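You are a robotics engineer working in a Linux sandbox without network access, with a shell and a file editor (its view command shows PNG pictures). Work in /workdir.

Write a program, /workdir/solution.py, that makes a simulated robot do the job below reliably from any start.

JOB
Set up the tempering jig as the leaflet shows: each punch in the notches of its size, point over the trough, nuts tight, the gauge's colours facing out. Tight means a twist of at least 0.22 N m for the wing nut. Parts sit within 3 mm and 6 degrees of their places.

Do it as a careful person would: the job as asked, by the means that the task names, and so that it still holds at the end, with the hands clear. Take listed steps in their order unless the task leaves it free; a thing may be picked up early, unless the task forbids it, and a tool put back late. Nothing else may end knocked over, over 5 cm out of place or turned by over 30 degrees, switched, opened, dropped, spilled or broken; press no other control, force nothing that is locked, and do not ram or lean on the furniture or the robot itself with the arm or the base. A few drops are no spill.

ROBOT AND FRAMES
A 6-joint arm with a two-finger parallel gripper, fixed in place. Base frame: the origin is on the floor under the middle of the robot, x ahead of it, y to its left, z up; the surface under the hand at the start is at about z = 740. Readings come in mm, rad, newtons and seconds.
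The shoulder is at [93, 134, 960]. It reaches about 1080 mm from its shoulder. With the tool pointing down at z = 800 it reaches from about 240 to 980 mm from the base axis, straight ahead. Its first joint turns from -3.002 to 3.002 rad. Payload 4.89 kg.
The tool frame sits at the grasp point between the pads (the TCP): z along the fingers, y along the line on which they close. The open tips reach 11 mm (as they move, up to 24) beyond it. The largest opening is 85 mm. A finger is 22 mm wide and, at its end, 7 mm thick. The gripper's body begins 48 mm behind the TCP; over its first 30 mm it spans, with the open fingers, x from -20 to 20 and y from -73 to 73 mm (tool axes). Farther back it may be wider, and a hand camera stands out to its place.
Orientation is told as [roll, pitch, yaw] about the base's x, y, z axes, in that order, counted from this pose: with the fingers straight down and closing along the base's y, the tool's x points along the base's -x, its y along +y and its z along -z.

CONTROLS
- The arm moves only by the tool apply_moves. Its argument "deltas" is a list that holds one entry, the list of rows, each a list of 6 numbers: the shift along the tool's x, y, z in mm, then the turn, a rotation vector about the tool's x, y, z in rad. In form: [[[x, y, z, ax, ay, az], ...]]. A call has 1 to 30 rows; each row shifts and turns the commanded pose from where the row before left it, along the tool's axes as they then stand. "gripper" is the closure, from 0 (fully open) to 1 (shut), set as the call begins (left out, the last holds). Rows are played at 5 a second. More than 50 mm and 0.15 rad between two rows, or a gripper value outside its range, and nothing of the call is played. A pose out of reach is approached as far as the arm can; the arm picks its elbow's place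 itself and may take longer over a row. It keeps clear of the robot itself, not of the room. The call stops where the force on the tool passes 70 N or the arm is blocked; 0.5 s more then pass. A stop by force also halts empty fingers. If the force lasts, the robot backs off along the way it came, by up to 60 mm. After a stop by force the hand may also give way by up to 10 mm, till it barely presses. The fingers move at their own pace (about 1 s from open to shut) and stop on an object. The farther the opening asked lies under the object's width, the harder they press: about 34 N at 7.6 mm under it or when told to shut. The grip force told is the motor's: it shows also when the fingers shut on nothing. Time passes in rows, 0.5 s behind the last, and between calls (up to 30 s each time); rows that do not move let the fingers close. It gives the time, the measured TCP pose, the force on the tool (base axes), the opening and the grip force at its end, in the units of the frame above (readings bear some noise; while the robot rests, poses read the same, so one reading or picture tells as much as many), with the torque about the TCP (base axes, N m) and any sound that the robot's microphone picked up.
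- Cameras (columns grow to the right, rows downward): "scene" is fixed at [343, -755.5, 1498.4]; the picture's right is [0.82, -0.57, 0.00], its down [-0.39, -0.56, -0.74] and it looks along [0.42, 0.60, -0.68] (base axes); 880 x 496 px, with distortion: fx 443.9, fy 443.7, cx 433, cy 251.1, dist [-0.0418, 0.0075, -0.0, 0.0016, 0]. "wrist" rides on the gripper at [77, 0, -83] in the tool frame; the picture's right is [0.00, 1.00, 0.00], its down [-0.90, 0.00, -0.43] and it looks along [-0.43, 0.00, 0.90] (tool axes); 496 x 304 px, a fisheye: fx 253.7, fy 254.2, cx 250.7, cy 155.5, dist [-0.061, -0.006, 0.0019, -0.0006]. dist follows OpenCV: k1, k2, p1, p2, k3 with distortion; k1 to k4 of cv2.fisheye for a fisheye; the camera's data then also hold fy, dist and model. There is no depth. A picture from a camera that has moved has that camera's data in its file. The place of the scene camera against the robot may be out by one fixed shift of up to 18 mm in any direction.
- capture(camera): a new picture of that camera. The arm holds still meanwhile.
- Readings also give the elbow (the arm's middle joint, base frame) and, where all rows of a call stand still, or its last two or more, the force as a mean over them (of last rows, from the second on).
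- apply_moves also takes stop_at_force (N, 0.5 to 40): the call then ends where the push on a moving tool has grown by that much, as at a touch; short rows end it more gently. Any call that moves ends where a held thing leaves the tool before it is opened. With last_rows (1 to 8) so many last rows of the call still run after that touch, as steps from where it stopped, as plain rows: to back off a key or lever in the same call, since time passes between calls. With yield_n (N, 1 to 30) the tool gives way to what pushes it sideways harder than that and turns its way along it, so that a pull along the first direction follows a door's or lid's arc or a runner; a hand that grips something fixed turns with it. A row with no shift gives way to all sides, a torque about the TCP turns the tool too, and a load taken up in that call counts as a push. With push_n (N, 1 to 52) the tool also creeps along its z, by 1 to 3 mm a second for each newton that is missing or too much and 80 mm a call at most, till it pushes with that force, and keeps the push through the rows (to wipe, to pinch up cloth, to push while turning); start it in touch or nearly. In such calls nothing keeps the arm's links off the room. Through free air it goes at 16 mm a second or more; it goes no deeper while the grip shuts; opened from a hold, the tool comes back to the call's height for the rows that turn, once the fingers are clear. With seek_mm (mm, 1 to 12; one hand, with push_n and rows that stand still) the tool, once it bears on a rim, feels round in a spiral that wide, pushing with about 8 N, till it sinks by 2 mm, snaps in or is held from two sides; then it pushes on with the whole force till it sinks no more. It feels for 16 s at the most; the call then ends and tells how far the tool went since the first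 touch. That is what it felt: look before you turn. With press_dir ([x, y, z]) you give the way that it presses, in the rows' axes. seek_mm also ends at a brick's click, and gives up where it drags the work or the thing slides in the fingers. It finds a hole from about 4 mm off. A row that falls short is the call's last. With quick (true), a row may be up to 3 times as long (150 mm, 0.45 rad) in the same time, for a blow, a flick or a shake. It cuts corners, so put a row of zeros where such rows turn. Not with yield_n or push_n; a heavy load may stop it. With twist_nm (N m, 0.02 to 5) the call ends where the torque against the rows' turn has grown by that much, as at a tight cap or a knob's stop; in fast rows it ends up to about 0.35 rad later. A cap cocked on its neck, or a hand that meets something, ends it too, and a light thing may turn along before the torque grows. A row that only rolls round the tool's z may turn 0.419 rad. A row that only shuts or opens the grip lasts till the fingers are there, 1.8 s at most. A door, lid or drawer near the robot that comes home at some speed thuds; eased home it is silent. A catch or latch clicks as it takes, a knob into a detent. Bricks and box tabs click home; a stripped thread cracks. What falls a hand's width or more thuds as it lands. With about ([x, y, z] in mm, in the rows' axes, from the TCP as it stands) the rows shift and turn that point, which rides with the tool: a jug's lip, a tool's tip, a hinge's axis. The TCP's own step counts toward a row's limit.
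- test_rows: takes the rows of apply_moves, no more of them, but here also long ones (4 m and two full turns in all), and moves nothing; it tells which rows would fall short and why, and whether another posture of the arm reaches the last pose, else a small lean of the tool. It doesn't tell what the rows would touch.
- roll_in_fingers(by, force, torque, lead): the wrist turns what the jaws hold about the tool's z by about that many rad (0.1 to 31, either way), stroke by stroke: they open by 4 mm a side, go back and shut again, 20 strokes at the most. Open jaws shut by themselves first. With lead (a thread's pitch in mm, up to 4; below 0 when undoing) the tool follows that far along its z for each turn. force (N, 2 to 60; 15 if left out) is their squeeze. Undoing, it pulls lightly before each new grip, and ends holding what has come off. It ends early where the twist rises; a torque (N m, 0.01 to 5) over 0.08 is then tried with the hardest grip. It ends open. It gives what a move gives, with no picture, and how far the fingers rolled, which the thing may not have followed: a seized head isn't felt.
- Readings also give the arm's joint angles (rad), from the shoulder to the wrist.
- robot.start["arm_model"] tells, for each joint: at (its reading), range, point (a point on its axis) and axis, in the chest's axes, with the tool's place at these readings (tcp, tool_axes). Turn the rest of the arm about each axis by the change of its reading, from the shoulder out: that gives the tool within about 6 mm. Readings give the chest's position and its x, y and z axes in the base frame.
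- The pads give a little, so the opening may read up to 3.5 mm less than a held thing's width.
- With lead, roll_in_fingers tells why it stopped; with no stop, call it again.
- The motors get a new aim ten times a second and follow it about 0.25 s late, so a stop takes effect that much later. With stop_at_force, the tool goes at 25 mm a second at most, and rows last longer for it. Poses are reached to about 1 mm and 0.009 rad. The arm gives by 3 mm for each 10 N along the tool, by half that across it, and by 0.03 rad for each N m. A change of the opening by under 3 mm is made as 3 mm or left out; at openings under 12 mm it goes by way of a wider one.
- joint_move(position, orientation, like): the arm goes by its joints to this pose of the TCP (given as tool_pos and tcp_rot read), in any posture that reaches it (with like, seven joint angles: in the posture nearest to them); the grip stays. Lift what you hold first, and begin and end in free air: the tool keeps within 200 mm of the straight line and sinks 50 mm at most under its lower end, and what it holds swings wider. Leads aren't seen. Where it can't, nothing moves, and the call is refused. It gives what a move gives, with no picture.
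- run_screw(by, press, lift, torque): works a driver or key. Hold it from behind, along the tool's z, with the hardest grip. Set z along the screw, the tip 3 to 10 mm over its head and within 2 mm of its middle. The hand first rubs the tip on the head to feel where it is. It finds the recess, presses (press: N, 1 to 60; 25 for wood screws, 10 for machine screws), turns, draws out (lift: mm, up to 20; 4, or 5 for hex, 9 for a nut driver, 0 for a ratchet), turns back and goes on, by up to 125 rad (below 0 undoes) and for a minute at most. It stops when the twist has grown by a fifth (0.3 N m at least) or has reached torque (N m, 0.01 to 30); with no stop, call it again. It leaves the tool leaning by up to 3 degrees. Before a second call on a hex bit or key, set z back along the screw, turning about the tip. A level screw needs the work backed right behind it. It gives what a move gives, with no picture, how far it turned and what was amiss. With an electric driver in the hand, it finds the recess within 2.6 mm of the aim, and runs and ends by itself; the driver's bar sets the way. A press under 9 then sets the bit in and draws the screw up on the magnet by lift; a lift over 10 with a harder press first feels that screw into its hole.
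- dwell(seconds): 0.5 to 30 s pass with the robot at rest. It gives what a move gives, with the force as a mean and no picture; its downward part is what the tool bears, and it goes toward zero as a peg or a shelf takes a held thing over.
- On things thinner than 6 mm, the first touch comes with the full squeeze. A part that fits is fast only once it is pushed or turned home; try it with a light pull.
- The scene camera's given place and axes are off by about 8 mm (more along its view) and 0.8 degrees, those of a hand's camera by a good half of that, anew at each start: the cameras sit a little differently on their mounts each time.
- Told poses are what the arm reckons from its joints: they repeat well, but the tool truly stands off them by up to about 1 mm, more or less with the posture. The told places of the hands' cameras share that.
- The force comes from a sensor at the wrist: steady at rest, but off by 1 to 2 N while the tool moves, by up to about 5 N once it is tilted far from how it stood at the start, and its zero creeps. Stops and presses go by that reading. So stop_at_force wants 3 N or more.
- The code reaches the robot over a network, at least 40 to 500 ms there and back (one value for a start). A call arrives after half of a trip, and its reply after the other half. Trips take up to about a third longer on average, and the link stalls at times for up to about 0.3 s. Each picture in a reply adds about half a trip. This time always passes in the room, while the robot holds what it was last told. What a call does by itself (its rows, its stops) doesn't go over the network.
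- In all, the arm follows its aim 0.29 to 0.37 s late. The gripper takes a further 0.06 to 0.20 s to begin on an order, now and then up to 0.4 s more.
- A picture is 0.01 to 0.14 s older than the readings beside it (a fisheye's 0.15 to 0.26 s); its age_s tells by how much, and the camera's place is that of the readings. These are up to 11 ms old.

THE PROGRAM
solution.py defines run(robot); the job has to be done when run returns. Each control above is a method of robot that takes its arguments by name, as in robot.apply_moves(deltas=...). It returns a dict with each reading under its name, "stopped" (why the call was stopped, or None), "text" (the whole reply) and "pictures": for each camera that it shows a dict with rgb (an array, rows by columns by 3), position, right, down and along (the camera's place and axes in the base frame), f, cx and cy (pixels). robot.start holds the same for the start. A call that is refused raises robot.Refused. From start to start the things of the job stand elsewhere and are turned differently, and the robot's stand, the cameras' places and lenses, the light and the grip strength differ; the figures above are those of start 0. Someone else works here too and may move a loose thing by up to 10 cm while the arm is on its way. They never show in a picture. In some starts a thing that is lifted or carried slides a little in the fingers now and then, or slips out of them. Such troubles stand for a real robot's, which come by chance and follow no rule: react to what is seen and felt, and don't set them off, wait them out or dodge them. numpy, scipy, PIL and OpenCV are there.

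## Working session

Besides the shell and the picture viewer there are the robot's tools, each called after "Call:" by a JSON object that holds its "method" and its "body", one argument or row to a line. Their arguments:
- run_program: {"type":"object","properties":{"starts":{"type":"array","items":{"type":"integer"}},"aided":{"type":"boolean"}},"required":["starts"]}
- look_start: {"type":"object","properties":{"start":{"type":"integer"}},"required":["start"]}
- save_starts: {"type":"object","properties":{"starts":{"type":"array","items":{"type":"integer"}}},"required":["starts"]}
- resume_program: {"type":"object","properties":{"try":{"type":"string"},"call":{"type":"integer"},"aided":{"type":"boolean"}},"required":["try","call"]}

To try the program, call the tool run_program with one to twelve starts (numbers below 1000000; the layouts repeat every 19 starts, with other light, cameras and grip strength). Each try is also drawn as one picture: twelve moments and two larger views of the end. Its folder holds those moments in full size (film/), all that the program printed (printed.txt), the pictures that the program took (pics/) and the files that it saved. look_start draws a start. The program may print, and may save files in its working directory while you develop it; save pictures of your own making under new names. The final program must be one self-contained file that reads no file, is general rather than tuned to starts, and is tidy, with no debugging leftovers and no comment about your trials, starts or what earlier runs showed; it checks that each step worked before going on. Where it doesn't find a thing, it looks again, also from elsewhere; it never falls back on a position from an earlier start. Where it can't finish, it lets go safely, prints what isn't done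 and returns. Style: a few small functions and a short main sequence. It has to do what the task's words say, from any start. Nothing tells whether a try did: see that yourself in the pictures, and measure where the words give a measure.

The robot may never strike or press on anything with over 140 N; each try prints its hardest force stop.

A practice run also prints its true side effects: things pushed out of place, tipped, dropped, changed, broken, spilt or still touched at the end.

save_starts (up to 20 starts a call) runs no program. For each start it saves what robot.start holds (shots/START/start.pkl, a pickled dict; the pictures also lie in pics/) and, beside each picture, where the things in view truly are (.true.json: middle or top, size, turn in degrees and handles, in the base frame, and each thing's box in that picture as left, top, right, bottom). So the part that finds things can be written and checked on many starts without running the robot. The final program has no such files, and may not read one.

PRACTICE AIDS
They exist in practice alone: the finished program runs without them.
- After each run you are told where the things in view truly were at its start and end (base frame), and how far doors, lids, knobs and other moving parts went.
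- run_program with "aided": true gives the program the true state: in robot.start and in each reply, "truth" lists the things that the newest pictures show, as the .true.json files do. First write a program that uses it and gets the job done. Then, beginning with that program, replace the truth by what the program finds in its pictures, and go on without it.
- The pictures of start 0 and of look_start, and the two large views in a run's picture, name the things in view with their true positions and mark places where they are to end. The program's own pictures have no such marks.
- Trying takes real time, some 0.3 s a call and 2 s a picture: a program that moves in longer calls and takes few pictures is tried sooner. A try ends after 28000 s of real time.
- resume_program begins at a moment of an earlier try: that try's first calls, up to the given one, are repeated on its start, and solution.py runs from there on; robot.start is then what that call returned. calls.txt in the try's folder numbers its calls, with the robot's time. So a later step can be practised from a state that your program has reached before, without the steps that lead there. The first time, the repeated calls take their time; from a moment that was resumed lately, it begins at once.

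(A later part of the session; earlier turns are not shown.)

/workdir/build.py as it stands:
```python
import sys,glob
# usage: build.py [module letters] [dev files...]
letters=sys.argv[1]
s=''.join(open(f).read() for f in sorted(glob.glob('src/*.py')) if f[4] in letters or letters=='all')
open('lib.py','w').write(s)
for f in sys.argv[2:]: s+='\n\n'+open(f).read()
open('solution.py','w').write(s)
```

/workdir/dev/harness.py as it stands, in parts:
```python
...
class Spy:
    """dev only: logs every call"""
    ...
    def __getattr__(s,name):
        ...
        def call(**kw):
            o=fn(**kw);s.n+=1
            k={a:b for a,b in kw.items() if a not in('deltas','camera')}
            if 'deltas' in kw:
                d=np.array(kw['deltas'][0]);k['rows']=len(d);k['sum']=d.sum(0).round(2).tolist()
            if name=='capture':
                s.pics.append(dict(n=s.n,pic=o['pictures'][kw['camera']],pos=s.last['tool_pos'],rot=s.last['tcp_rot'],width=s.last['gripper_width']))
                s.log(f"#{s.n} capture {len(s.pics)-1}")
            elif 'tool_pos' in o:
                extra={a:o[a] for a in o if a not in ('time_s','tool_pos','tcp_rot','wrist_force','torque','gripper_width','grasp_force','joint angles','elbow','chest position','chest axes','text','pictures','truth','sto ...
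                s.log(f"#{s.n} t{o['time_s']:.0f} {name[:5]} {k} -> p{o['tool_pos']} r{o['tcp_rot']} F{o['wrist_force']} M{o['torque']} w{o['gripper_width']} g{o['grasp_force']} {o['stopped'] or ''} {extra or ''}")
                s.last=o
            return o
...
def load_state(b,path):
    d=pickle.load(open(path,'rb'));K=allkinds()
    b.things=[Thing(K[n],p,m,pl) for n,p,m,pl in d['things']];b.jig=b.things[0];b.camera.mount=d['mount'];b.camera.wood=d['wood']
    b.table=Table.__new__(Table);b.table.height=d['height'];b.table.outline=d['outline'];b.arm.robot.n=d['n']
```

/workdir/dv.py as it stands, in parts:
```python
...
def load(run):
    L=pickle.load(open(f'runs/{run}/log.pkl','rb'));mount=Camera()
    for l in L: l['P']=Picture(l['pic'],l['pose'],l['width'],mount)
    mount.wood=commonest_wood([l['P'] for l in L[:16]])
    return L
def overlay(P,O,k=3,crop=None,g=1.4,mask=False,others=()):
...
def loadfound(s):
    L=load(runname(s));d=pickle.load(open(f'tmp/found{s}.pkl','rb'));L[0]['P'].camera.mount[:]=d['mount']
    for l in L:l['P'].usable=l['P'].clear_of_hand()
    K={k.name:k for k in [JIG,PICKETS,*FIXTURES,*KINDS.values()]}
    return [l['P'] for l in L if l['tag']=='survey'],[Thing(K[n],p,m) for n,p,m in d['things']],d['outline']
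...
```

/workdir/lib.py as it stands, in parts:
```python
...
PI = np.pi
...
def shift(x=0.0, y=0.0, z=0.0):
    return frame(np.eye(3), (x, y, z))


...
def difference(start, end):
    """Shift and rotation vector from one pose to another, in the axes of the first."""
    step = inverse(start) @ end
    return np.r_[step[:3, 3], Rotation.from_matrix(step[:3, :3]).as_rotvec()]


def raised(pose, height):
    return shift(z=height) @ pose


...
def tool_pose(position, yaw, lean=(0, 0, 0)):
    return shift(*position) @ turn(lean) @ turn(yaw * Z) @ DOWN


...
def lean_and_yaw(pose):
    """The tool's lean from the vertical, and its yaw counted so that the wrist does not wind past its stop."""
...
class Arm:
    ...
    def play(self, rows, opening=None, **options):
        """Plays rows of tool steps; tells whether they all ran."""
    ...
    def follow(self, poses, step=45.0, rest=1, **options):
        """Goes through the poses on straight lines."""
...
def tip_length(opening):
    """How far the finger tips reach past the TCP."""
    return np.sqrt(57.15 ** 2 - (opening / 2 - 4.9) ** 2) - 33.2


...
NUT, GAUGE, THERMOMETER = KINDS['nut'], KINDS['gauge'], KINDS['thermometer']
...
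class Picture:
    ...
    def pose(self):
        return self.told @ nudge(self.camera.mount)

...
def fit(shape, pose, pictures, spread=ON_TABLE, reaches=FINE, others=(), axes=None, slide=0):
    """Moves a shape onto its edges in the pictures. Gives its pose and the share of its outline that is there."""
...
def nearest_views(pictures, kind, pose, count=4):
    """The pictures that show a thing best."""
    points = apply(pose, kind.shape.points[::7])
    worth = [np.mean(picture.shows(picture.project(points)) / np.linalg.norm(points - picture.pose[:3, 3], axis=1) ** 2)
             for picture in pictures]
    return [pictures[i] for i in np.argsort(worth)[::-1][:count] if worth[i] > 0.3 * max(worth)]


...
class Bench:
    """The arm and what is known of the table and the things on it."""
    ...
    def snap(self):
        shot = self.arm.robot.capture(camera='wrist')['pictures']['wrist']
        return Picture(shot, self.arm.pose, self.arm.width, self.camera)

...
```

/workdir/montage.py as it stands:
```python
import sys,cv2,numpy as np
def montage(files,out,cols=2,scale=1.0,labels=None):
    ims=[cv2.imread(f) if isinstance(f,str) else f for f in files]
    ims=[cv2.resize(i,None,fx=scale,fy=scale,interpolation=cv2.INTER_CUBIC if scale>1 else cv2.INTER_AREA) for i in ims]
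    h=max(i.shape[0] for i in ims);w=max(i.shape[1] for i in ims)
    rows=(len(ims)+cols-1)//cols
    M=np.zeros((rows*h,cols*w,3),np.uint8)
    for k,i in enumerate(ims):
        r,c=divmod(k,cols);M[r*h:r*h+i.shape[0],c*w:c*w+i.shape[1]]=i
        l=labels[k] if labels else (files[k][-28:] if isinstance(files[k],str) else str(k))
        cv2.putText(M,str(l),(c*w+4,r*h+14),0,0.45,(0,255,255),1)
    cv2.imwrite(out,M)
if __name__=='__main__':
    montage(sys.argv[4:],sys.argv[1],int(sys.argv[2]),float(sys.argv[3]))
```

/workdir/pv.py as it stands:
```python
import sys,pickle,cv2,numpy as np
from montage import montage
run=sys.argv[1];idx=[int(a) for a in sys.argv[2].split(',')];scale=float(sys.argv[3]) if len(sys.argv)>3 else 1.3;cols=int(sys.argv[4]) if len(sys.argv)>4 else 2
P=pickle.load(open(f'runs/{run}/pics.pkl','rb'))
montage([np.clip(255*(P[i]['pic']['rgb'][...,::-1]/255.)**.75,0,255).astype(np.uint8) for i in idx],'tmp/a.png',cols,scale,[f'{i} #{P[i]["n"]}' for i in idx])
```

```bash
cd /workdir; sed -i 's/extra={a:o\[a\] for a in o if a not in (/extra={a:o[a] for a in o if a[:6]!="joints" and a not in (/' dev/harness.py; sed 's/"joints allow[^}]*//' runs/013_start2/log.txt | cut -c1-300; python pv.py 013_start2 1,2,4,6,8,9 1.2
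```

```text
[0] == nut False 39 53.0 [-0.   18.22 25.99] [-0.98 -0.18 -0.  ] (array([ 0.11, -0.65,  0.  ]), np.float64(0.17854308741001312)) (array([-0.79,  0.46,  0.  ]), np.float64(1.0471975511965976))
[4] #295 t555 apply {'gripper': 0.3764705882352941, 'rows': 25, 'sum': [-50.1, -412.63, 66.37, 0.01, -0.66, -1.75]} -> p[349.5, -256.5, 812.8] r[-0.004, -0.665, 0.182] F[1.7, 1.9, -0.9] M[-0.17, 0.08, -0.16] w53.1 g0.0  {'mean force': [1.49, 1.74, -1.1], }
[5] #296 capture 0
[5] relook [ -1.16   0.13  -1.43   8.18  37.   -25.33] 0.4933094732102791
[6] #297 t556 apply {'rows': 1, 'sum': [-1.41, -1.88, 19.81, -0.04, -0.01, -0.01]} -> p[363.0, -256.0, 797.6] r[0.025, -0.667, 0.195] F[1.4, 1.9, -0.6] M[-0.18, 0.09, -0.14] w53.1 g0.0  {}
[7] #298 t558 apply {'stop_at_force': 6, 'rows': 9, 'sum': [-0.37, 0.04, 39.6, -0.0, -0.0, -0.0]} -> p[386.8, -250.4, 767.1] r[0.028, -0.674, 0.194] F[1.3, 2.3, -0.7] M[-0.23, 0.06, -0.18] w53.1 g0.1  {}
[7] at grasp [ 0.12 -0.16 -0.51 -0.74 -2.59  3.46]
[8] #299 t560 apply {'gripper': 1.0, 'rows': 3, 'sum': [0.0, 0.0, 0.0, 0.0, 0.0, 0.0]} -> p[386.7, -250.5, 767.3] r[0.028, -0.675, 0.199] F[1.6, 1.8, -0.5] M[-0.16, 0.11, -0.11] w39.9 g19.9  {'mean force': [1.48, 1.81, -0.46], }
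[8] #300 capture 1
[9] #301 t562 apply {'rows': 3, 'sum': [-7.5, 0.26, -9.36, 0.0, -0.0, -0.0]} -> p[387.1, -250.4, 779.0] r[0.028, -0.675, 0.199] F[1.4, 2.1, -1.2] M[-0.19, 0.07, -0.16] w39.9 g19.8  {}
[13] #302 t568 apply {'rows': 25, 'sum': [-118.22, 50.17, -32.24, 0.12, 1.4, -1.05]} -> p[389.2, -183.5, 784.6] r[0.002, 0.911, 1.048] F[2.8, -3.7, 0.5] M[0.41, 0.3, -0.57] w39.9 g19.5  {'mean force': [3.31, -3.83, 0.26], }
[14] #303 capture 2
[14] held change [ 0.06  0.09 -0.17  0.16 -2.2   0.05] 0.4340351196804052
[14] jig change [0. 0. 0. 0. 0. 0.] 0.0
[15] #304 t569 apply {'rows': 3, 'sum': [-7.1, -0.29, 5.69, 0.0, -0.0, 0.0]} -> p[389.3, -183.7, 775.8] r[-0.004, 0.904, 1.046] F[2.8, -3.8, 0.6] M[0.43, 0.31, -0.57] w39.9 g19.3  {}
[15] hover err [ 0.01  0.12  8.22  4.06 -2.47  1.95]
[17] #305 t572 apply {'stop_at_force': 4, 'rows': 7, 'sum': [-8.88, -0.08, 6.98, -0.0, 0.0, -0.0]} -> p[389.0, -183.7, 765.0] r[0.005, 0.913, 1.052] F[2.3, -4.7, 3.5] M[0.48, 0.3, -0.59] w39.9 g20.0  {}
[17] touch err [-0.42 -0.27 -2.41 -4.95  3.05  0.85]
[17] #306 capture 3
[19] #307 t573 apply {'gripper': 0.48235294117647054, 'rows': 3, 'sum': [0.0, 0.0, 0.0, 0.0, 0.0, 0.0]} -> p[389.0, -183.5, 763.8] r[0.005, 0.913, 1.052] F[2.4, -4.2, 1.3] M[0.49, 0.23, -0.56] w44.1 g0.0  {'mean force': [2.56, -4.39, 1.84], }
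[19] #308 t575 apply {'rows': 6, 'sum': [0.0, 0.0, -55.0, 0.0, 0.0, -0.0]} -> p[411.3, -146.5, 797.9] r[0.005, 0.913, 1.051] F[2.7, -4.9, 0.6] M[0.48, 0.31, -0.62] w44.1 g0.0  {'mean force': [2.71, -4.38, 0.48], }
[20] #309 capture 4
[20] after [ 0.12  0.51 -0.16 -2.07 -1.04  2.39] 0.4610357957890475
[20] == nut True 39 53.0 [ 0.    0.   32.05] [0. 0. 1.] (array([ 0., -0.,  0.]), np.float64(-2.0943951023931957)) (array([ 0., -0.,  0.]), np.float64(2.3579224632663567))
[23] #310 t582 apply {'gripper': 0.3764705882352941, 'rows': 30, 'sum': [26.84, -34.37, 5.64, -0.58, -0.03, 3.03]} -> p[381.1, -197.3, 833.1] r[0.0, -0.028, -1.986] F[0.9, -0.4, 0.3] M[0.1, 0.14, -0.01] w52.8 g0.0  {}
[24] #311 t584 apply {'gripper': 0.3764705882352941, 'rows': 5, 'sum': [-2.12, -0.24, 0.06, -0.0, 0.03, 0.11]} -> p[379.9, -199.7, 833.0] r[0.007, 0.0, -2.093] F[1.4, 0.3, 0.5] M[-0.03, 0.22, -0.01] w52.8 g0.1  {'mean force': [1.26, 0.12, 0.48], }
[25] #312 capture 5
[25] relook [  0.78   0.58   0.01  -4.47 -14.32  15.06] 0.42599071051486215
[25] #313 t585 apply {'rows': 1, 'sum': [0.68, -0.16, 19.95, -0.01, -0.0, -0.01]} -> p[380.0, -199.0, 813.0] r[0.012, -0.003, -2.082] F[0.7, -0.5, 0.4] M[0.09, 0.11, -0.01] w52.8 g0.0  {}
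[26] #314 t588 apply {'stop_at_force': 6, 'rows': 9, 'sum': [-0.01, 0.3, 39.95, -0.0, -0.0, -0.0]} -> p[380.4, -199.4, 772.6] r[0.014, -0.004, -2.082] F[0.3, -0.6, 0.9] M[0.09, 0.05, 0.0] w52.8 g0.0  {}
[26] at grasp [ 0.01 -0.28  0.45  0.29  0.54  2.64]
[27] #315 t590 apply {'gripper': 1.0, 'rows': 3, 'sum': [0.0, 0.0, 0.0, 0.0, 0.0, 0.0]} -> p[380.3, -199.3, 772.8] r[0.014, -0.004, -2.082] F[0.5, -0.5, 0.8] M[0.07, 0.07, 0.0] w39.9 g19.2  {'mean force': [0.42, -0.56, 1.05], }
[28] #316 capture 6
[29] #317 t591 apply {'rows': 3, 'sum': [-0.05, 0.17, -12.0, -0.0, 0.0, -0.0]} -> p[380.0, -199.1, 784.6] r[0.014, -0.004, -2.082] F[1.2, -0.2, 0.4] M[0.05, 0.17, -0.01] w39.9 g20.3  {}
[33] #318 t598 apply {'rows': 30, 'sum': [-94.95, 54.42, -96.01, -0.0, 0.01, -3.75]} -> p[587.6, -148.6, 881.0] r[0.0, 0.002, 1.665] F[0.4, -0.1, 0.6] M[0.01, 0.07, 0.01] w39.9 g19.8  {}
[35] #319 t601 apply {'rows': 9, 'sum': [5.16, -38.32, 8.21, -0.0, -0.0, -0.69]} -> p[625.9, -139.6, 873.3] r[-0.002, 0.0, 2.358] F[1.2, -0.5, 0.6] M[0.09, 0.2, 0.0] w39.9 g19.6  {'mean force': [1.18, -0.48, 0.26], }
[36] #320 capture 7
[36] held change [ 0.33  0.04  0.06  0.07 -0.71 -0.07] 0.36121079704556747
[36] jig change [-0.21  0.07  0.   -0.   -0.   -0.48] 0.7493713451181708
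[37] #321 t602 apply {'rows': 3, 'sum': [-0.31, 0.53, 8.76, -0.0, -0.0, 0.0]} -> p[625.4, -140.1, 864.5] r[-0.002, 0.0, 2.358] F[1.1, -0.4, 0.1] M[0.08, 0.19, 0.0] w39.9 g20.0  {}
[41] #322 t606 apply {'stop_at_force': 4, 'rows': 19, 'sum': [-0.3, -0.14, 25.96, -0.0, -0.0, 0.0]} -> p[625.7, -140.0, 850.9] r[-0.002, 0.002, 2.358] F[1.5, -1.0, 1.1] M[0.04, 0.15, 0.0] w39.9 g19.8 stopped in row 13: the force on the tool changed by as much as was asked; the commanded pose now lie
[41] touch err [-0.11  0.52  9.36  2.52  0.2   0.08]
[41] #323 capture 8
[41] STATE n1 call 323
[44] #324 t607 apply {'push_n': 5, 'rows': 3, 'sum': [0.0, 0.0, 0.0, 0.0, 0.0, 0.78]} -> p[625.2, -140.1, 850.7] r[0.0, 0.002, 1.581] F[-0.8, -4.2, 3.4] M[0.03, 0.19, 0.06] w39.9 g19.4  {}
[44] turn [ 0.38  0.23  9.16  3.09 -1.87 -0.78]
[46] #325 t609 apply {'push_n': 5, 'rows': 3, 'sum': [0.0, 0.0, 0.0, 0.0, 0.0, 0.78]} -> p[624.5, -140.1, 850.4] r[0.0, 0.002, 0.797] F[-1.7, -1.9, 4.2] M[0.02, 0.24, 0.04] w39.9 g20.0  {}
[46] turn [ 0.87 -0.26  8.86  3.39 -1.74 -1.56]
[49] #326 t610 apply {'push_n': 5, 'rows': 3, 'sum': [0.0, 0.0, 0.0, 0.0, 0.0, 0.78]} -> p[624.4, -139.6, 850.2] r[-0.002, 0.004, 0.022] F[-1.8, -1.8, 3.1] M[0.12, 0.23, 0.04] w39.9 g19.9  {}
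[49] turn [ 0.68 -0.69  8.66  6.69 -2.71 -2.34]
[49] #327 capture 9
```

View /workdir/tmp/a.png

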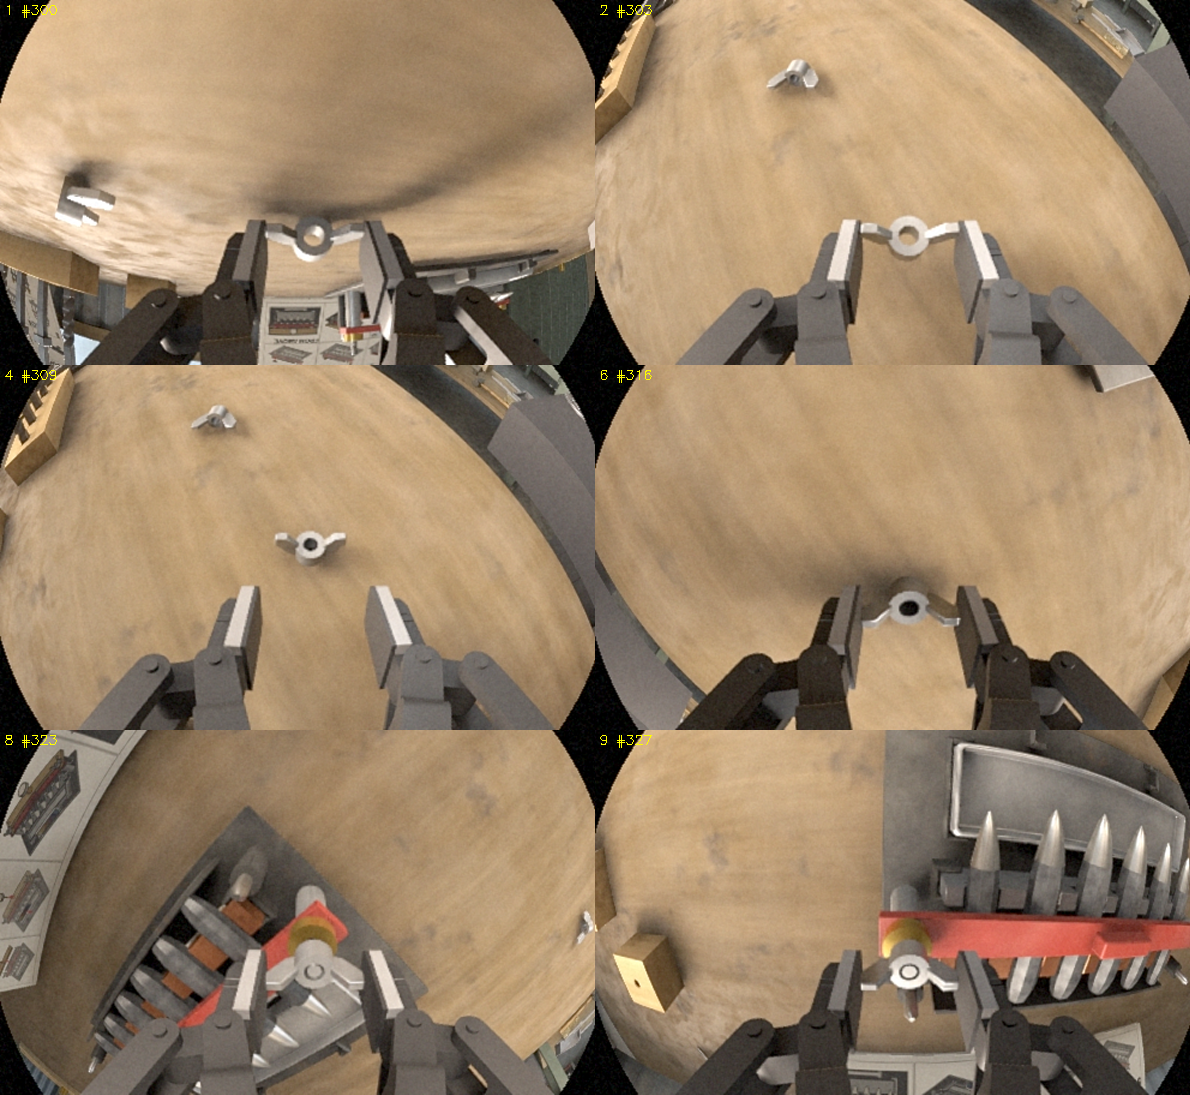

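```bash
cd /workdir; cat > dev/exp5.py <<'EOF'
def run(robot):
    robot=Spy(robot);b=Bench(robot);L=robot.log;arm=b.arm
    try:
        load_state(b,'/workdir/runs/013_start2/n1.pkl');robot.n=327
        held,goal=pickle.load(open('/workdir/runs/013_start2/held.pkl','rb'))
        R=lambda a,z=0:(0,0,z,0,0,a)
        for k in range(14):
            arm.play([R(0)],opening=48)
            arm.play([R(-PI/8)]*8+[R(0)])
            arm.play([R(0)],opening=0)
            ok=arm.play([R(PI/12)]*12+[R(0)]*2,push_n=3,twist_nm=0.12)
            L('turn',difference(goal,arm.pose@held)*(1,1,1,1e3,1e3,1),arm.reply['torque'],arm.reply['stopped'])
            if not ok:break
        b.snap()
        for k in range(16):
            arm.play([R(0.04),R(0),R(0)])
            L('fine',difference(goal,arm.pose@held)*(1,1,1,1e3,1e3,1),arm.reply['torque'],arm.width)
            if abs(arm.reply['torque'][2])>0.7:break
        b.snap()
        arm.play([R(0)],opening=48);arm.follow([raised(arm.pose,40)]);b.snap()
    finally: pickle.dump(robot.pics,open('pics.pkl','wb'))
EOF
python build.py all dev/harness.py dev/pp.py dev/exp5.py; tail -1 runs/013_start2/calls.txt
```

```text
327 610.3 s capture
```

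Call:
{"method": "resume_program", "body": {
  "try": "013_start2",
  "call": 327,
  "aided": true
}}

```text
start 2: the program ran to its end; ended at 751 s after 69 calls; force stops 0; side effects: none; picture: runs/014_start2/film.png
truly, at the start (base frame, mm): tempering jig base middle [595.0, -5.0, 784.0], turned -90.0 degrees; firebrick strip middle [510.0, 199.0, 748.0], turned -3.0 degrees; copper comb middle [681.0, 271.0, 749.0], turned 3.0 degrees; steel comb middle [616.0, 337.0, 757.0], turned 5.0 degrees; quench trough middle [740.0, 37.0, 748.0], turned -90.0 degrees; small hardened punch middle [642.0, -282.0, 748.0], turned -81.0 degrees; medium hardened punch middle [854.0, -327.0, 749.0], turned -10.0 degrees; large hardened punch middle [286.0, -72.0, 751.0], turned 170.0 degrees; large hardened punch middle [559.0, -262.0, 751.0], turned -91.0 degrees; medium hardened punch middle [712.0, -258.0, 749.0], turned -105.0 degrees; small hardened punch middle [463.0, -57.0, 748.0], turned 95.0 degrees; clamp bar middle [682.0, 405.0, 751.0], turned -173.0 degrees; spacer sleeve middle [625.0, -377.0, 762.0], turned -134.0 degrees; brass collar middle [463.0, -161.0, 744.0], turned 123.0 degrees; spacer sleeve middle [458.0, -502.0, 762.0], turned -16.0 degrees; brass collar middle [521.0, -392.0, 744.0], turned 166.0 degrees
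truly, at the end (base frame, mm): tempering jig base middle [595.0, -5.0, 784.0], turned -90.0 degrees; copper comb middle [653.0, -5.0, 775.0], turned -90.0 degrees; steel comb middle [609.0, -5.0, 767.0], turned -90.0 degrees; quench trough middle [553.0, -5.0, 758.0], turned 90.0 degrees; small hardened punch middle [621.0, 90.0, 785.0], turned -179.0 degrees; medium hardened punch middle [618.0, 52.0, 783.0], turned -180.0 degrees; large hardened punch middle [617.0, -24.0, 782.0], turned 180.0 degrees; large hardened punch middle [616.0, 14.0, 782.0], turned 180.0 degrees; medium hardened punch middle [619.0, -62.0, 783.0], turned -180.0 degrees; small hardened punch middle [623.0, -100.0, 785.0], turned -179.0 degrees; clamp bar middle [625.0, -4.0, 804.0], turned -90.0 degrees; spacer sleeve middle [625.0, 130.0, 772.0], turned -90.0 degrees; brass collar middle [626.0, -140.0, 806.0], turned -22.0 degrees; spacer sleeve middle [625.0, -140.0, 772.0], turned -105.0 degrees; brass collar middle [626.0, 130.0, 806.0], turned 76.0 degrees; heat cover middle [684.0, 530.0, 756.0], turned 5.0 degrees
```

```bash
cd /workdir; grep -v '#' runs/014_start2/log.txt | cut -c1-250; grep '#' runs/014_start2/log.txt | sed -n '1,12p' | cut -c1-270; python pv.py 014_start2 0,1,2 1.2
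```

```text
[11] turn [ 0.47 -0.91  7.16 13.57 -2.6  -2.91] [0.03, 0.32, 0.03] None
[23] turn [ 0.13 -0.17  6.26  8.53  2.69 -2.91] [-0.03, 0.21, 0.04] None
[33] turn [ 0.2  -0.62  5.36  7.58 -1.84 -2.91] [0.1, 0.17, 0.03] None
[43] turn [ 0.27 -0.5   3.86 10.66 -2.97 -2.91] [0.06, 0.24, 0.03] None
[53] turn [ 0.25 -0.68  2.36  9.38 -4.58 -2.91] [0.07, 0.26, 0.02] None
[65] turn [ 0.53 -0.7   0.76  6.13 -2.01 -2.91] [0.02, 0.22, 0.03] None
[77] turn [ 0.38 -0.61  0.26  9.04 -1.68 -2.91] [0.11, 0.15, 0.04] None
[89] turn [ 0.36 -0.43 -1.14 14.08 -6.96 -2.91] [0.11, 0.13, 0.02] None
[99] turn [ 0.15 -0.33 -1.74  7.92 -4.76 -2.91] [0.12, 0.16, 0.01] None
[110] turn [ 0.28 -0.32 -3.54 10.49 -1.51 -2.91] [0.11, 0.16, 0.02] None
[122] turn [ 0.17 -0.44 -4.54 11.17 -7.34 -2.91] [0.13, 0.16, 0.01] None
[130] turn [-0.14  0.03 -6.04  5.63 -0.85 -1.44] [0.14, 0.17, -0.09] stopped in row 8: the torque grew by the amount asked; the commanded pose is now the measured one
[134] fine [-0.21  0.1  -6.04  5.65 -0.87 -1.46] [0.03, 0.12, 0.12] 15.9
[136] fine [-0.2   0.1  -6.04  5.69 -0.9  -1.5 ] [0.2, 0.12, 0.13] 15.9
[138] fine [-0.23  0.1  -6.04  4.93 -0.16 -1.54] [0.07, 0.14, 0.12] 16.5
[141] fine [-0.3   0.17 -6.04  4.98 -0.17 -1.59] [0.16, 0.18, 0.11] 16.5
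[142] fine [-0.3   0.17 -6.04  5.03 -0.18 -1.62] [0.11, 0.18, 0.11] 16.5
[145] fine [-0.3   0.17 -6.04  5.08 -0.19 -1.67] [0.26, 0.16, 0.09] 16.8
[147] fine [-0.36  0.18 -6.04  3.63  1.51 -1.71] [0.12, 0.18, 0.1] 16.8
[149] fine [-0.22  0.12 -6.04  1.95  0.07 -1.74] [0.11, 0.17, 0.1] 16.8
[151] fine [-0.29  0.19 -6.04  1.98  0.13 -1.79] [0.12, 0.13, 0.08] 16.8
[154] fine [-0.29  0.19 -6.04  2.01  0.18 -1.83] [0.12, 0.12, 0.1] 16.8
[156] fine [-0.29  0.2  -6.04  2.04  0.24 -1.87] [0.17, 0.11, 0.07] 16.8
[158] fine [-0.36 -0.01 -6.04  2.07  0.3  -1.91] [0.21, 0.17, 0.04] 16.8
[160] fine [-0.43  0.06 -6.04  2.1   0.36 -1.95] [0.06, 0.18, 0.04] 16.8
[162] fine [-0.43  0.06 -6.04  2.12  0.41 -1.98] [0.07, 0.05, 0.01] 16.8
[164] fine [-0.36  0.13 -6.04  2.16  0.48 -2.03] [0.2, 0.16, 0.02] 16.8
[166] fine [-0.41  0.24 -6.04  6.13  5.68 -2.07] [0.13, 0.17, 0.0] 16.5
[2] #328 t612 apply {'gripper': 0.43529411764705883, 'rows': 1, 'sum': [0.0, 0.0, 0.0, 0.0, 0.0, 0.0]} -> p[624.3, -139.7, 850.5] r[-0.002, 0.002, 0.019] F[1.4, -0.8, 0.5] M[0.12, 0.21, 0.0] w48.3 g0.0  {'mean force': [1.23, -0.92, 0.46]}
[3] #329 t614 apply {'rows': 9, 'sum': [0.0, 0.0, 0.0, 0.0, 0.0, -3.14]} -> p[626.2, -138.8, 848.9] r[0.002, 0.0, 2.588] F[1.0, -0.6, 0.8] M[0.09, 0.15, -0.01] w48.3 g0.1  {'out of reach, approached as far as the arm can': 'row 7 (row 7: joint 6 at its end (1 is at the 
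[5] #330 t616 apply {'gripper': 1.0, 'rows': 1, 'sum': [0.0, 0.0, 0.0, 0.0, 0.0, 0.0]} -> p[626.0, -140.1, 849.3] r[0.004, 0.001, 2.587] F[-0.8, -4.0, 1.0] M[0.03, 0.11, -0.03] w15.9 g19.8  {'mean force': [-0.34, -3.26, 0.8]}
[11] #331 t620 apply {'push_n': 3, 'twist_nm': 0.12, 'rows': 14, 'sum': [0.0, 0.0, 0.0, 0.0, 0.0, 3.14]} -> p[624.5, -139.2, 848.7] r[-0.007, 0.004, -0.548] F[-4.7, -3.1, 3.3] M[0.03, 0.32, 0.03] w15.6 g19.7  {'mean force': [-4.61, -3.14, 3.41]}
[13] #332 t622 apply {'gripper': 0.43529411764705883, 'rows': 1, 'sum': [0.0, 0.0, 0.0, 0.0, 0.0, 0.0]} -> p[624.4, -139.2, 848.7] r[-0.007, 0.004, -0.548] F[1.1, -0.6, 0.5] M[0.12, 0.16, 0.0] w48.0 g0.0  {'mean force': [1.1, -0.65, 0.47]}
[14] #333 t625 apply {'rows': 9, 'sum': [0.0, 0.0, 0.0, 0.0, 0.0, -3.14]} -> p[626.0, -137.9, 848.7] r[0.0, -0.002, 2.587] F[1.1, -1.1, 0.7] M[0.16, 0.17, 0.01] w48.0 g0.1  
[16] #334 t627 apply {'gripper': 1.0, 'rows': 1, 'sum': [0.0, 0.0, 0.0, 0.0, 0.0, 0.0]} -> p[625.2, -139.5, 848.7] r[0.005, -0.002, 2.585] F[-1.4, -4.4, 0.9] M[0.07, 0.24, 0.0] w15.6 g19.9  {'mean force': [-0.14, -2.66, 0.71]}
[23] #335 t630 apply {'push_n': 3, 'twist_nm': 0.12, 'rows': 14, 'sum': [0.0, 0.0, 0.0, 0.0, 0.0, 3.14]} -> p[625.1, -139.5, 847.8] r[-0.004, 0.0, -0.55] F[-2.0, -1.3, 2.8] M[-0.03, 0.21, 0.04] w15.6 g19.4  {'mean force': [-1.8, -1.61, 2.94]}
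[24] #336 t632 apply {'gripper': 0.43529411764705883, 'rows': 1, 'sum': [0.0, 0.0, 0.0, 0.0, 0.0, 0.0]} -> p[625.9, -139.3, 847.8] r[-0.004, 0.0, -0.55] F[1.2, -0.1, 0.3] M[0.03, 0.19, 0.01] w48.0 g0.0  {'mean force': [0.62, -0.48, 0.67]}
[25] #337 t635 apply {'rows': 9, 'sum': [0.0, 0.0, 0.0, 0.0, 0.0, -3.14]} -> p[625.8, -139.1, 847.6] r[0.0, -0.002, 2.592] F[1.2, -0.6, 0.6] M[0.1, 0.18, -0.02] w48.0 g0.0  
[27] #338 t636 apply {'gripper': 1.0, 'rows': 1, 'sum': [0.0, 0.0, 0.0, 0.0, 0.0, 0.0]} -> p[625.3, -139.9, 847.9] r[0.003, -0.002, 2.59] F[-0.2, -2.9, 1.1] M[0.04, 0.26, 0.01] w15.9 g20.1  {'mean force': [0.52, -1.72, 0.7]}
[33] #339 t640 apply {'push_n': 3, 'twist_nm': 0.12, 'rows': 14, 'sum': [0.0, 0.0, 0.0, 0.0, 0.0, 3.14]} -> p[624.8, -139.3, 846.9] r[-0.003, 0.003, -0.553] F[-2.2, -1.9, 3.0] M[0.1, 0.17, 0.03] w15.9 g19.9  {'mean force': [-2.2, -1.77, 2.55]}
```

View /workdir/tmp/a.png

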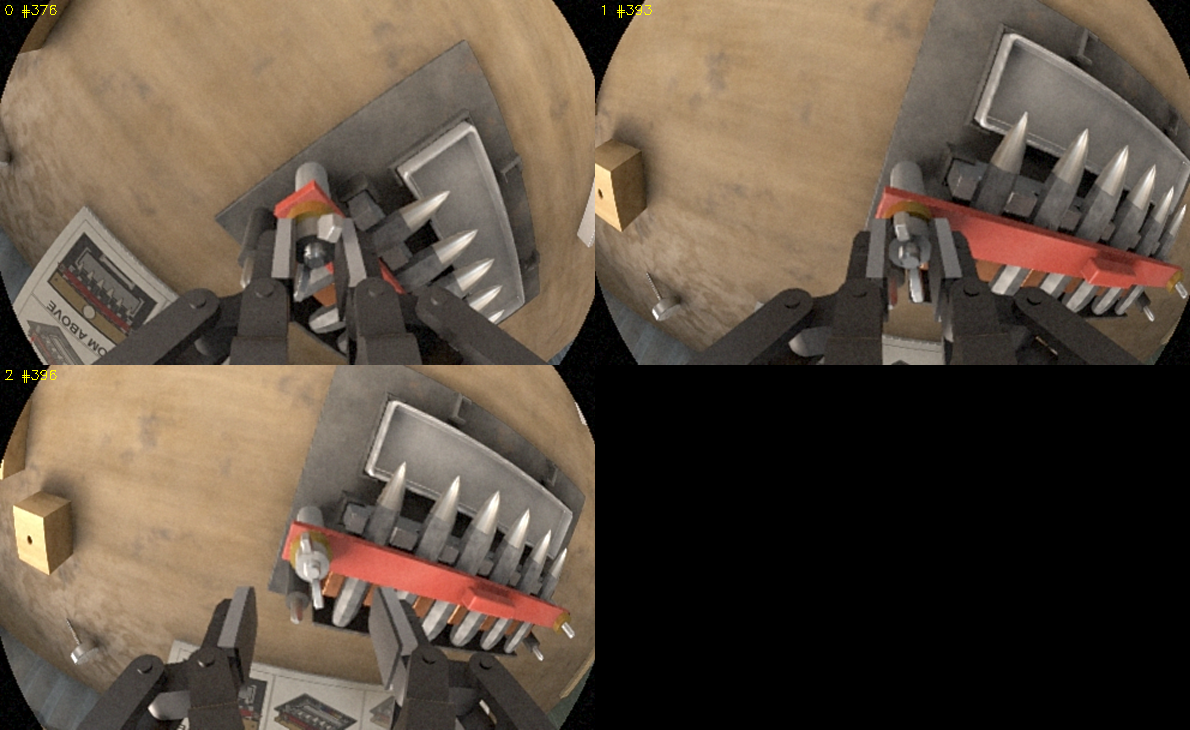

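```bash
cd /workdir; cat > dev/exp5.py <<'EOF'
def run(robot):
    robot=Spy(robot);b=Bench(robot);L=robot.log;arm=b.arm
    try:
        load_state(b,'/workdir/runs/013_start2/n1.pkl')
        held,goal=pickle.load(open('/workdir/runs/013_start2/held.pkl','rb'))
        R=lambda a,z=0:(0,0,z,0,0,a)
        T=arm.pose;nut=T@held
        for k in range(22):
            ok=arm.play([R(PI/12,0.625/12)]*12+[R(0)]*2,twist_nm=0.1)
            L('turn',k,difference(goal,arm.pose@held)*(1,1,1,1e3,1e3,1),arm.reply['torque'],arm.force,arm.width,arm.reply['stopped'])
            if not ok:break
            arm.play([R(0)],opening=50)
            P=b.snap();pose,sup=fit(NUT.shape,arm.pose@held,[P],(.1,.1,3,1e-3,1e-3,.1));L('  nut z',(pose[2,3]-goal[2,3]).round(2),sup)
            T=raised(T,-0.625+0.5*np.clip(pose[2,3]-(arm.pose@held)[2,3],-2,2))
            arm.play([R(-PI/8)]*8);arm.follow([T])
            arm.play([R(0)],opening=0)
        b.snap()
        for k in range(24):
            arm.play([R(0.04),R(0),R(0)])
            L('fine',difference(goal,arm.pose@held)*(1,1,1,1e3,1e3,1),arm.reply['torque'],arm.width)
            if abs(arm.reply['torque'][2])>0.6 or arm.width<37:break
        b.snap()
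        arm.play([R(0)],opening=48);arm.follow([raised(arm.pose,40)]);b.snap()
    finally: pickle.dump(robot.pics,open('pics.pkl','wb'))
EOF
python build.py all dev/harness.py dev/pp.py dev/exp5.py
```

```text
(no output)
```

Call:
{"method": "resume_program", "body": {
  "try": "013_start2",
  "call": 323,
  "aided": true
}}

```text
start 2: the program ran to its end; ended at 778 s after 93 calls; force stops 0; side effects: none; picture: runs/015_start2/film.png
truly, at the start (base frame, mm): tempering jig base middle [595.0, -5.0, 784.0], turned -90.0 degrees; firebrick strip middle [510.0, 199.0, 748.0], turned -3.0 degrees; copper comb middle [681.0, 271.0, 749.0], turned 3.0 degrees; steel comb middle [616.0, 337.0, 757.0], turned 5.0 degrees; quench trough middle [740.0, 37.0, 748.0], turned -90.0 degrees; small hardened punch middle [642.0, -282.0, 748.0], turned -81.0 degrees; medium hardened punch middle [854.0, -327.0, 749.0], turned -10.0 degrees; large hardened punch middle [286.0, -72.0, 751.0], turned 170.0 degrees; large hardened punch middle [559.0, -262.0, 751.0], turned -91.0 degrees; medium hardened punch middle [712.0, -258.0, 749.0], turned -105.0 degrees; small hardened punch middle [463.0, -57.0, 748.0], turned 95.0 degrees; clamp bar middle [682.0, 405.0, 751.0], turned -173.0 degrees; spacer sleeve middle [625.0, -377.0, 762.0], turned -134.0 degrees; brass collar middle [463.0, -161.0, 744.0], turned 123.0 degrees; spacer sleeve middle [458.0, -502.0, 762.0], turned -16.0 degrees; brass collar middle [521.0, -392.0, 744.0], turned 166.0 degrees
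truly, at the end (base frame, mm): tempering jig base middle [595.0, -5.0, 784.0], turned -90.0 degrees; firebrick strip middle [653.0, -5.0, 758.0], turned -90.0 degrees; copper comb middle [653.0, -5.0, 775.0], turned -90.0 degrees; steel comb middle [609.0, -5.0, 767.0], turned -90.0 degrees; quench trough middle [553.0, -5.0, 758.0], turned 90.0 degrees; small hardened punch middle [621.0, 90.0, 785.0], turned -179.0 degrees; medium hardened punch middle [618.0, 52.0, 783.0], turned -180.0 degrees; large hardened punch middle [617.0, -24.0, 782.0], turned 180.0 degrees; large hardened punch middle [616.0, 14.0, 782.0], turned 180.0 degrees; medium hardened punch middle [619.0, -62.0, 783.0], turned -180.0 degrees; small hardened punch middle [623.0, -100.0, 785.0], turned -179.0 degrees; clamp bar middle [625.0, -4.0, 804.0], turned -90.0 degrees; spacer sleeve middle [625.0, 130.0, 772.0], turned -90.0 degrees; brass collar middle [626.0, -140.0, 806.0], turned -22.0 degrees; spacer sleeve middle [625.0, -140.0, 772.0], turned -105.0 degrees; brass collar middle [626.0, 130.0, 806.0], turned 76.0 degrees
```

```bash
cd /workdir; grep -v '#' runs/015_start2/log.txt | cut -c1-200
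```

```text
[7] turn 0 [ 0.09 -0.6   8.86  2.84 -6.92 -3.14] [0.01, 0.36, 0.03] [-3.32  1.02  3.71] 39.9 None
[11]   nut z 7.73 0.4651571463771253
[21] turn 1 [ 0.28 -0.18  7.56  1.86 -7.23  3.13] [0.17, 0.1, 0.04] [-0.61  1.31  3.96] 39.9 None
[24]   nut z 7.83 0.4241775052904693
[38] turn 2 [ 0.24 -0.29  7.56 -2.85 -8.78  3.13] [0.07, 0.12, 0.04] [-0.97  2.27  3.35] 39.9 None
[40]   nut z 6.59 0.42366774004530605
[50] turn 3 [ 0.1  -0.7   6.76  0.31 -5.65  3.14] [0.12, 0.12, 0.03] [-2.43  1.2   3.92] 39.9 None
[53]   nut z 5.93 0.4513613600656791
[61] turn 4 [  0.33  -0.69   5.66 -10.68   0.64   3.14] [0.05, 0.26, 0.03] [-3.42  1.04  3.43] 39.9 None
[63]   nut z 5.24 0.4873388318340508
[72] turn 5 [  0.24  -0.39   4.96  -2.84 -10.36   3.14] [0.08, 0.3, 0.04] [-3.04  0.49  4.2 ] 39.9 None
[74]   nut z 3.85 0.44338185372377426
[87] turn 6 [ 0.18 -0.68  3.56  0.34  3.75  3.13] [0.08, 0.15, 0.03] [-0.71  1.91  4.1 ] 39.9 None
[90]   nut z 3.43 0.5019386175742451
[104] turn 7 [ 0.17 -0.97  2.86 -2.81  0.63  3.13] [0.14, 0.25, 0.03] [-2.14  3.52  4.27] 39.9 None
[107]   nut z 3.41 0.4820469789035713
[120] turn 8 [ 0.03 -1.11  2.16  2.83 -0.64 -3.14] [0.06, 0.19, 0.03] [-1.18  2.03  3.38] 39.9 None
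[123]   nut z 2.57 0.47317691941022744
[136] turn 9 [ 0.45 -0.69  2.16 -5.97 -2.5   3.14] [0.2, 0.24, 0.04] [-0.72  1.35  4.36] 39.9 None
[139]   nut z 2.07 0.45196667793361794
[151] turn 10 [ 0.17 -0.56  0.66 -5.98 -8.76  3.13] [0.1, 0.2, 0.02] [-3.83  0.43  4.14] 39.9 None
[154]   nut z 0.7 0.4930466767885703
[167] turn 11 [ 0.1  -0.45  1.06  2.77  7.14 -3.12] [0.08, 0.11, -0.11] [ 0.8 -0.4  1. ] 39.9 stopped in row 13: the torque grew by the amount asked; the commanded pose is now the measured one
[170] fine [ 0.1  -0.48  1.06 -2.83 -5.64  3.14] [0.15, 0.12, 0.06] 39.9
[173] fine [ 0.11 -0.48  0.96 -2.84 -5.63  3.09] [0.15, 0.16, 0.06] 39.9
[176] fine [ 0.04 -0.55  0.96 -2.85 -5.61  3.05] [0.12, 0.15, 0.09] 39.9
[178] fine [ 0.05 -0.55  0.96 -2.86 -5.59  3.02] [0.09, 0.17, 0.11] 39.9
[181] fine [-0.02 -0.52  0.96 -2.74 -4.08  2.98] [0.09, 0.23, 0.16] 39.9
[183] fine [-0.01 -0.49  0.96 -2.87 -5.55  2.94] [0.07, 0.22, 0.13] 39.9
[185] fine [-0.01 -0.52  0.96 -2.7  -4.08  2.9 ] [0.05, 0.18, 0.14] 39.9
[188] fine [-0.07 -0.56  0.96 -2.88 -5.5   2.86] [0.19, 0.18, 0.14] 39.9
[190] fine [-0.07 -0.56  0.96 -2.88 -5.48  2.82] [0.14, 0.16, 0.18] 39.9
[193] fine [-0.13 -0.49  0.96 -2.88 -5.45  2.78] [0.07, 0.13, 0.11] 39.9
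[195] fine [-0.13 -0.49  0.96 -2.88 -5.42  2.74] [0.1, 0.12, 0.13] 39.9
[197] fine [-0.12 -0.49  0.96 -2.88 -5.4   2.7 ] [0.12, 0.13, 0.13] 39.9
[199] fine [-0.19 -0.57  0.86 -2.88 -5.37  2.66] [0.16, 0.18, 0.11] 39.9
[201] fine [-0.26 -0.5   0.86 -2.88 -5.34  2.62] [0.18, 0.2, 0.08] 39.6
[203] fine [-0.25 -0.5   0.96 -2.88 -5.3   2.57] [0.14, 0.2, 0.05] 39.3
[205] fine [-0.25 -0.5   0.96 -2.87 -5.27  2.54] [0.16, 0.11, 0.01] 39.3
[206] fine [-0.24 -0.51  0.96 -2.87 -5.24  2.5 ] [0.14, 0.16, 0.01] 38.7
[208] fine [-0.38 -0.51  0.96 -2.86 -5.2   2.45] [0.17, 0.14, -0.04] 38.4
[211] fine [-0.35 -0.4   1.06 -0.45 -6.09  2.41] [0.15, 0.21, -0.07] 37.5
[213] fine [-0.3  -0.35  1.06  0.   -4.9   2.37] [0.13, 0.18, -0.09] 37.2
[215] fine [-0.3  -0.36  1.06 -0.01 -4.93  2.33] [0.16, 0.14, -0.11] 36.3
```

```bash
cd /workdir; cat > dev/exp5.py <<'EOF'
def run(robot):
    robot=Spy(robot);b=Bench(robot);L=robot.log;arm=b.arm
    try:
        load_state(b,'/workdir/runs/013_start2/n1.pkl')
        held,goal=pickle.load(open('/workdir/runs/013_start2/held.pkl','rb'))
        R=lambda a,z=0:(0,0,z,0,0,a)
        arm.play([R(0)],opening=50)
        T=tool_pose(goal[:3,3]+(0,0,1+4+tip_length(15.6)+.6),lean_and_yaw(arm.pose)[1]-PI/2)
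        for k in range(22):
            arm.follow([T],rest=0);arm.play([R(0)],opening=0)
            ok=arm.play([R(PI/10,0.0625)]*10+[R(0)],twist_nm=0.15)
            L('turn',k,arm.pose[:3,3],lean_and_yaw(arm.pose)[1],arm.reply['torque'],arm.force,arm.width,arm.reply['stopped'])
            if not ok:break
            arm.play([R(0)],opening=50)
        b.snap()
        for k in range(30):
            arm.play([R(0.05),R(0),R(0)])
            L('fine',round(lean_and_yaw(arm.pose)[1],2),arm.reply['torque'],arm.force,arm.width,arm.reply['grasp_force'],arm.reply.get('sound'))
            if abs(arm.reply['torque'][2])>0.8:break
        b.snap();L(arm.reply['text'])
        arm.play([R(0)],opening=48);arm.follow([raised(arm.pose,40)]);b.snap();L(arm.reply['torque'])
    finally: pickle.dump(robot.pics,open('pics.pkl','wb'))
EOF
python build.py all dev/harness.py dev/pp.py dev/exp5.py
cat > t12.py <<'EOF'
from dv import *
ims=[]
for s,c in ((12,(778,-500,755)),(3,None),(17,None),(6,None)):
    S,F,T=loadfound(s)
    th=[f for f in F if f.kind is THERMOMETER][0];c=np.array(c,float) if c else th.middle
    V=nearest_views(S,THERMOMETER,shift(*c),4)
    ims+=[overlay(P,[],4,(c,300,240)) for P in V]+[np.zeros((240,300,3),np.uint8)]*(4-len(V))
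montage(ims,'tmp/a.png',4)
EOF
python t12.py
```

```text
(no output)
```

Call:
{"method": "resume_program", "body": {
  "try": "013_start2",
  "call": 323,
  "aided": true
}}

```text
start 2: the program ran to its end; ended at 782 s after 74 calls; force stops 0; side effects: none; picture: runs/016_start2/film.png
truly, at the start (base frame, mm): tempering jig base middle [595.0, -5.0, 784.0], turned -90.0 degrees; firebrick strip middle [510.0, 199.0, 748.0], turned -3.0 degrees; copper comb middle [681.0, 271.0, 749.0], turned 3.0 degrees; steel comb middle [616.0, 337.0, 757.0], turned 5.0 degrees; quench trough middle [740.0, 37.0, 748.0], turned -90.0 degrees; small hardened punch middle [642.0, -282.0, 748.0], turned -81.0 degrees; medium hardened punch middle [854.0, -327.0, 749.0], turned -10.0 degrees; large hardened punch middle [286.0, -72.0, 751.0], turned 170.0 degrees; large hardened punch middle [559.0, -262.0, 751.0], turned -91.0 degrees; medium hardened punch middle [712.0, -258.0, 749.0], turned -105.0 degrees; small hardened punch middle [463.0, -57.0, 748.0], turned 95.0 degrees; clamp bar middle [682.0, 405.0, 751.0], turned -173.0 degrees; spacer sleeve middle [625.0, -377.0, 762.0], turned -134.0 degrees; brass collar middle [463.0, -161.0, 744.0], turned 123.0 degrees; spacer sleeve middle [458.0, -502.0, 762.0], turned -16.0 degrees; brass collar middle [521.0, -392.0, 744.0], turned 166.0 degrees
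truly, at the end (base frame, mm): tempering jig base middle [595.0, -5.0, 784.0], turned -90.0 degrees; copper comb middle [653.0, -5.0, 775.0], turned -90.0 degrees; steel comb middle [609.0, -5.0, 767.0], turned -90.0 degrees; quench trough middle [553.0, -5.0, 758.0], turned 90.0 degrees; small hardened punch middle [621.0, 90.0, 785.0], turned -179.0 degrees; medium hardened punch middle [618.0, 52.0, 783.0], turned -180.0 degrees; large hardened punch middle [617.0, -24.0, 782.0], turned 180.0 degrees; large hardened punch middle [616.0, 14.0, 782.0], turned 180.0 degrees; medium hardened punch middle [619.0, -62.0, 783.0], turned -180.0 degrees; small hardened punch middle [623.0, -100.0, 785.0], turned -179.0 degrees; clamp bar middle [625.0, -4.0, 804.0], turned -90.0 degrees; spacer sleeve middle [626.0, 130.0, 772.0], turned -90.0 degrees; brass collar middle [626.0, -140.0, 806.0], turned -22.0 degrees; spacer sleeve middle [625.0, -140.0, 772.0], turned -105.0 degrees; brass collar middle [626.0, 130.0, 806.0], turned 76.0 degrees; heat cover middle [684.0, 530.0, 756.0], turned 5.0 degrees
```

```bash
cd /workdir; grep -v '#' runs/016_start2/log.txt | cut -c1-160
```

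```text
[17] turn 0 [ 624.7 -139.8  837.8] -2.358 [0.03, 0.17, 0.03] [-2.  -1.7  1. ] 16.8 None
[31] turn 1 [ 624.7 -139.7  839.6] -2.3550010000004167 [0.06, 0.13, 0.04] [ 0.5 -0.1  3.3] 16.8 None
[45] turn 2 [ 624.9 -139.8  838.7] -2.355 [0.08, 0.19, 0.03] [-1.8 -2.   1. ] 16.8 None
[62] turn 3 [ 624.4 -140.1  837.7] -2.358 [0.07, 0.16, 0.02] [-2.7 -1.9  3.7] 16.8 None
[78] turn 4 [ 624.5 -140.2  838.9] -2.3529969999967504 [0.06, 0.18, 0.03] [-3.  -1.7  2.9] 16.8 None
[92] turn 5 [ 624.9 -140.   837.5] -2.3490060000125 [0.02, 0.19, 0.03] [-2.3 -1.8  0.6] 16.8 None
[105] turn 6 [ 624.7 -140.1  838.7] -2.35600750002125 [0.02, 0.26, 0.04] [-1.7 -2.   0.9] 16.8 None
[118] turn 7 [ 624.5 -139.8  838.2] -2.353 [0.05, 0.16, 0.03] [-2.  -1.9  4.3] 16.8 None
[133] turn 8 [ 624.7 -140.2  837. ] -2.3529959999933334 [0.09, 0.24, 0.05] [-1.8 -2.7  0.6] 16.8 None
[145] turn 9 [ 624.7 -140.   838.7] -2.361 [0.09, 0.23, 0.02] [-2.  -1.9  4.3] 16.8 None
[157] turn 10 [ 624.8 -140.   837.1] -2.355 [0.0, 0.16, 0.02] [-2.4 -1.8  0.8] 16.8 None
[167] turn 11 [ 625.3 -139.2  838.7] -2.3560050000120834 [0.15, 0.14, -0.04] [-0.3  0.1  3.4] 16.5 None
[175] turn 12 [ 625.7 -139.4  838.2] 0.10699999999999998 [0.16, 0.28, -0.18] [ 1.7 -1.1  1. ] 16.5 stopped in row 4: the torque grew by the amount asked; the co
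[178] fine 0.07 [0.11, 0.16, -0.07] [ 1.31 -0.89  1.01] 15.9 19.5 None
[180] fine 0.02 [0.15, 0.17, 0.0] [ 1.04 -0.98  0.88] 15.6 20.0 None
[183] fine -0.02 [0.04, 0.06, 0.1] [ 0.53 -0.8   0.87] 15.6 20.4 None
[185] fine -0.07 [0.07, 0.23, 0.22] [ 0.46 -0.99  1.4 ] 15.9 19.5 None
[187] fine -0.12 [0.12, 0.22, 0.3] [ 0.57 -0.69  1.18] 16.5 20.1 None
[189] fine -0.17 [0.1, 0.23, 0.27] [ 0.67 -0.97  1.01] 16.5 19.7 None
[191] fine -0.22 [0.19, 0.25, 0.32] [ 1.19 -1.02  1.15] 16.5 19.2 None
[193] fine -0.26 [0.09, 0.14, 0.41] [ 1.07 -0.9   1.13] 16.8 20.2 None
[195] fine -0.31 [0.17, 0.0, 0.38] [ 0.58 -1.05  1.28] 16.8 19.9 None
[197] fine -0.36 [0.12, 0.28, 0.53] [ 0.79 -1.16  0.89] 17.1 19.2 None
[199] fine -0.41 [0.11, 0.33, 0.54] [ 0.72 -1.35  0.8 ] 17.1 19.8 None
[202] fine -0.46 [0.09, 0.21, 0.57] [ 1.63 -1.26  1.17] 17.7 20.1 None
[204] fine -0.51 [0.15, 0.13, 0.62] [ 0.88 -1.37  1.68] 18.0 20.5 None
[206] fine -0.55 [0.12, 0.09, 0.7] [ 1.17 -1.05  1.3 ] 18.3 19.6 None
[208] fine -0.6 [0.08, -0.07, 0.72] [ 1.34 -1.24  1.52] 18.9 19.9 None
[210] fine -0.65 [0.1, -0.11, 0.79] [ 1.14 -1.39  1.07] 19.2 19.5 None
[212] fine -0.7 [0.07, -0.14, 0.82] [ 0.72 -1.27  0.94] 20.1 19.7 None
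[214] time_s: 778.6
tool_pos: [626.0, -139.8, 838.1]
tcp_rot: [-0.007, -0.003, -0.703]
wrist_force: [0.1, -1.2, 0.7]
mean force: [0.72, -1.27, 0.94]
torque: [0.07, -0.14, 0.82]
gripper_width: 20.1
grasp_force: 19.7
joint angles: [-0.471, 0.435, 0.0, 1.88, 2.316, 1.58, 0.232]
elbow: [222.9, -75.2, 1345.0]
joints allow a turn about the tool's z of: [2.793, -3.316]
chest position: [0.1, 0.1, 960.2]
chest axes: [[1.0, 0.0, 0.0], [0.0, 1.0, 0.0], [0.0, 0.0, 1.0]]
[216] [0.18, 0.15, -0.01]
```

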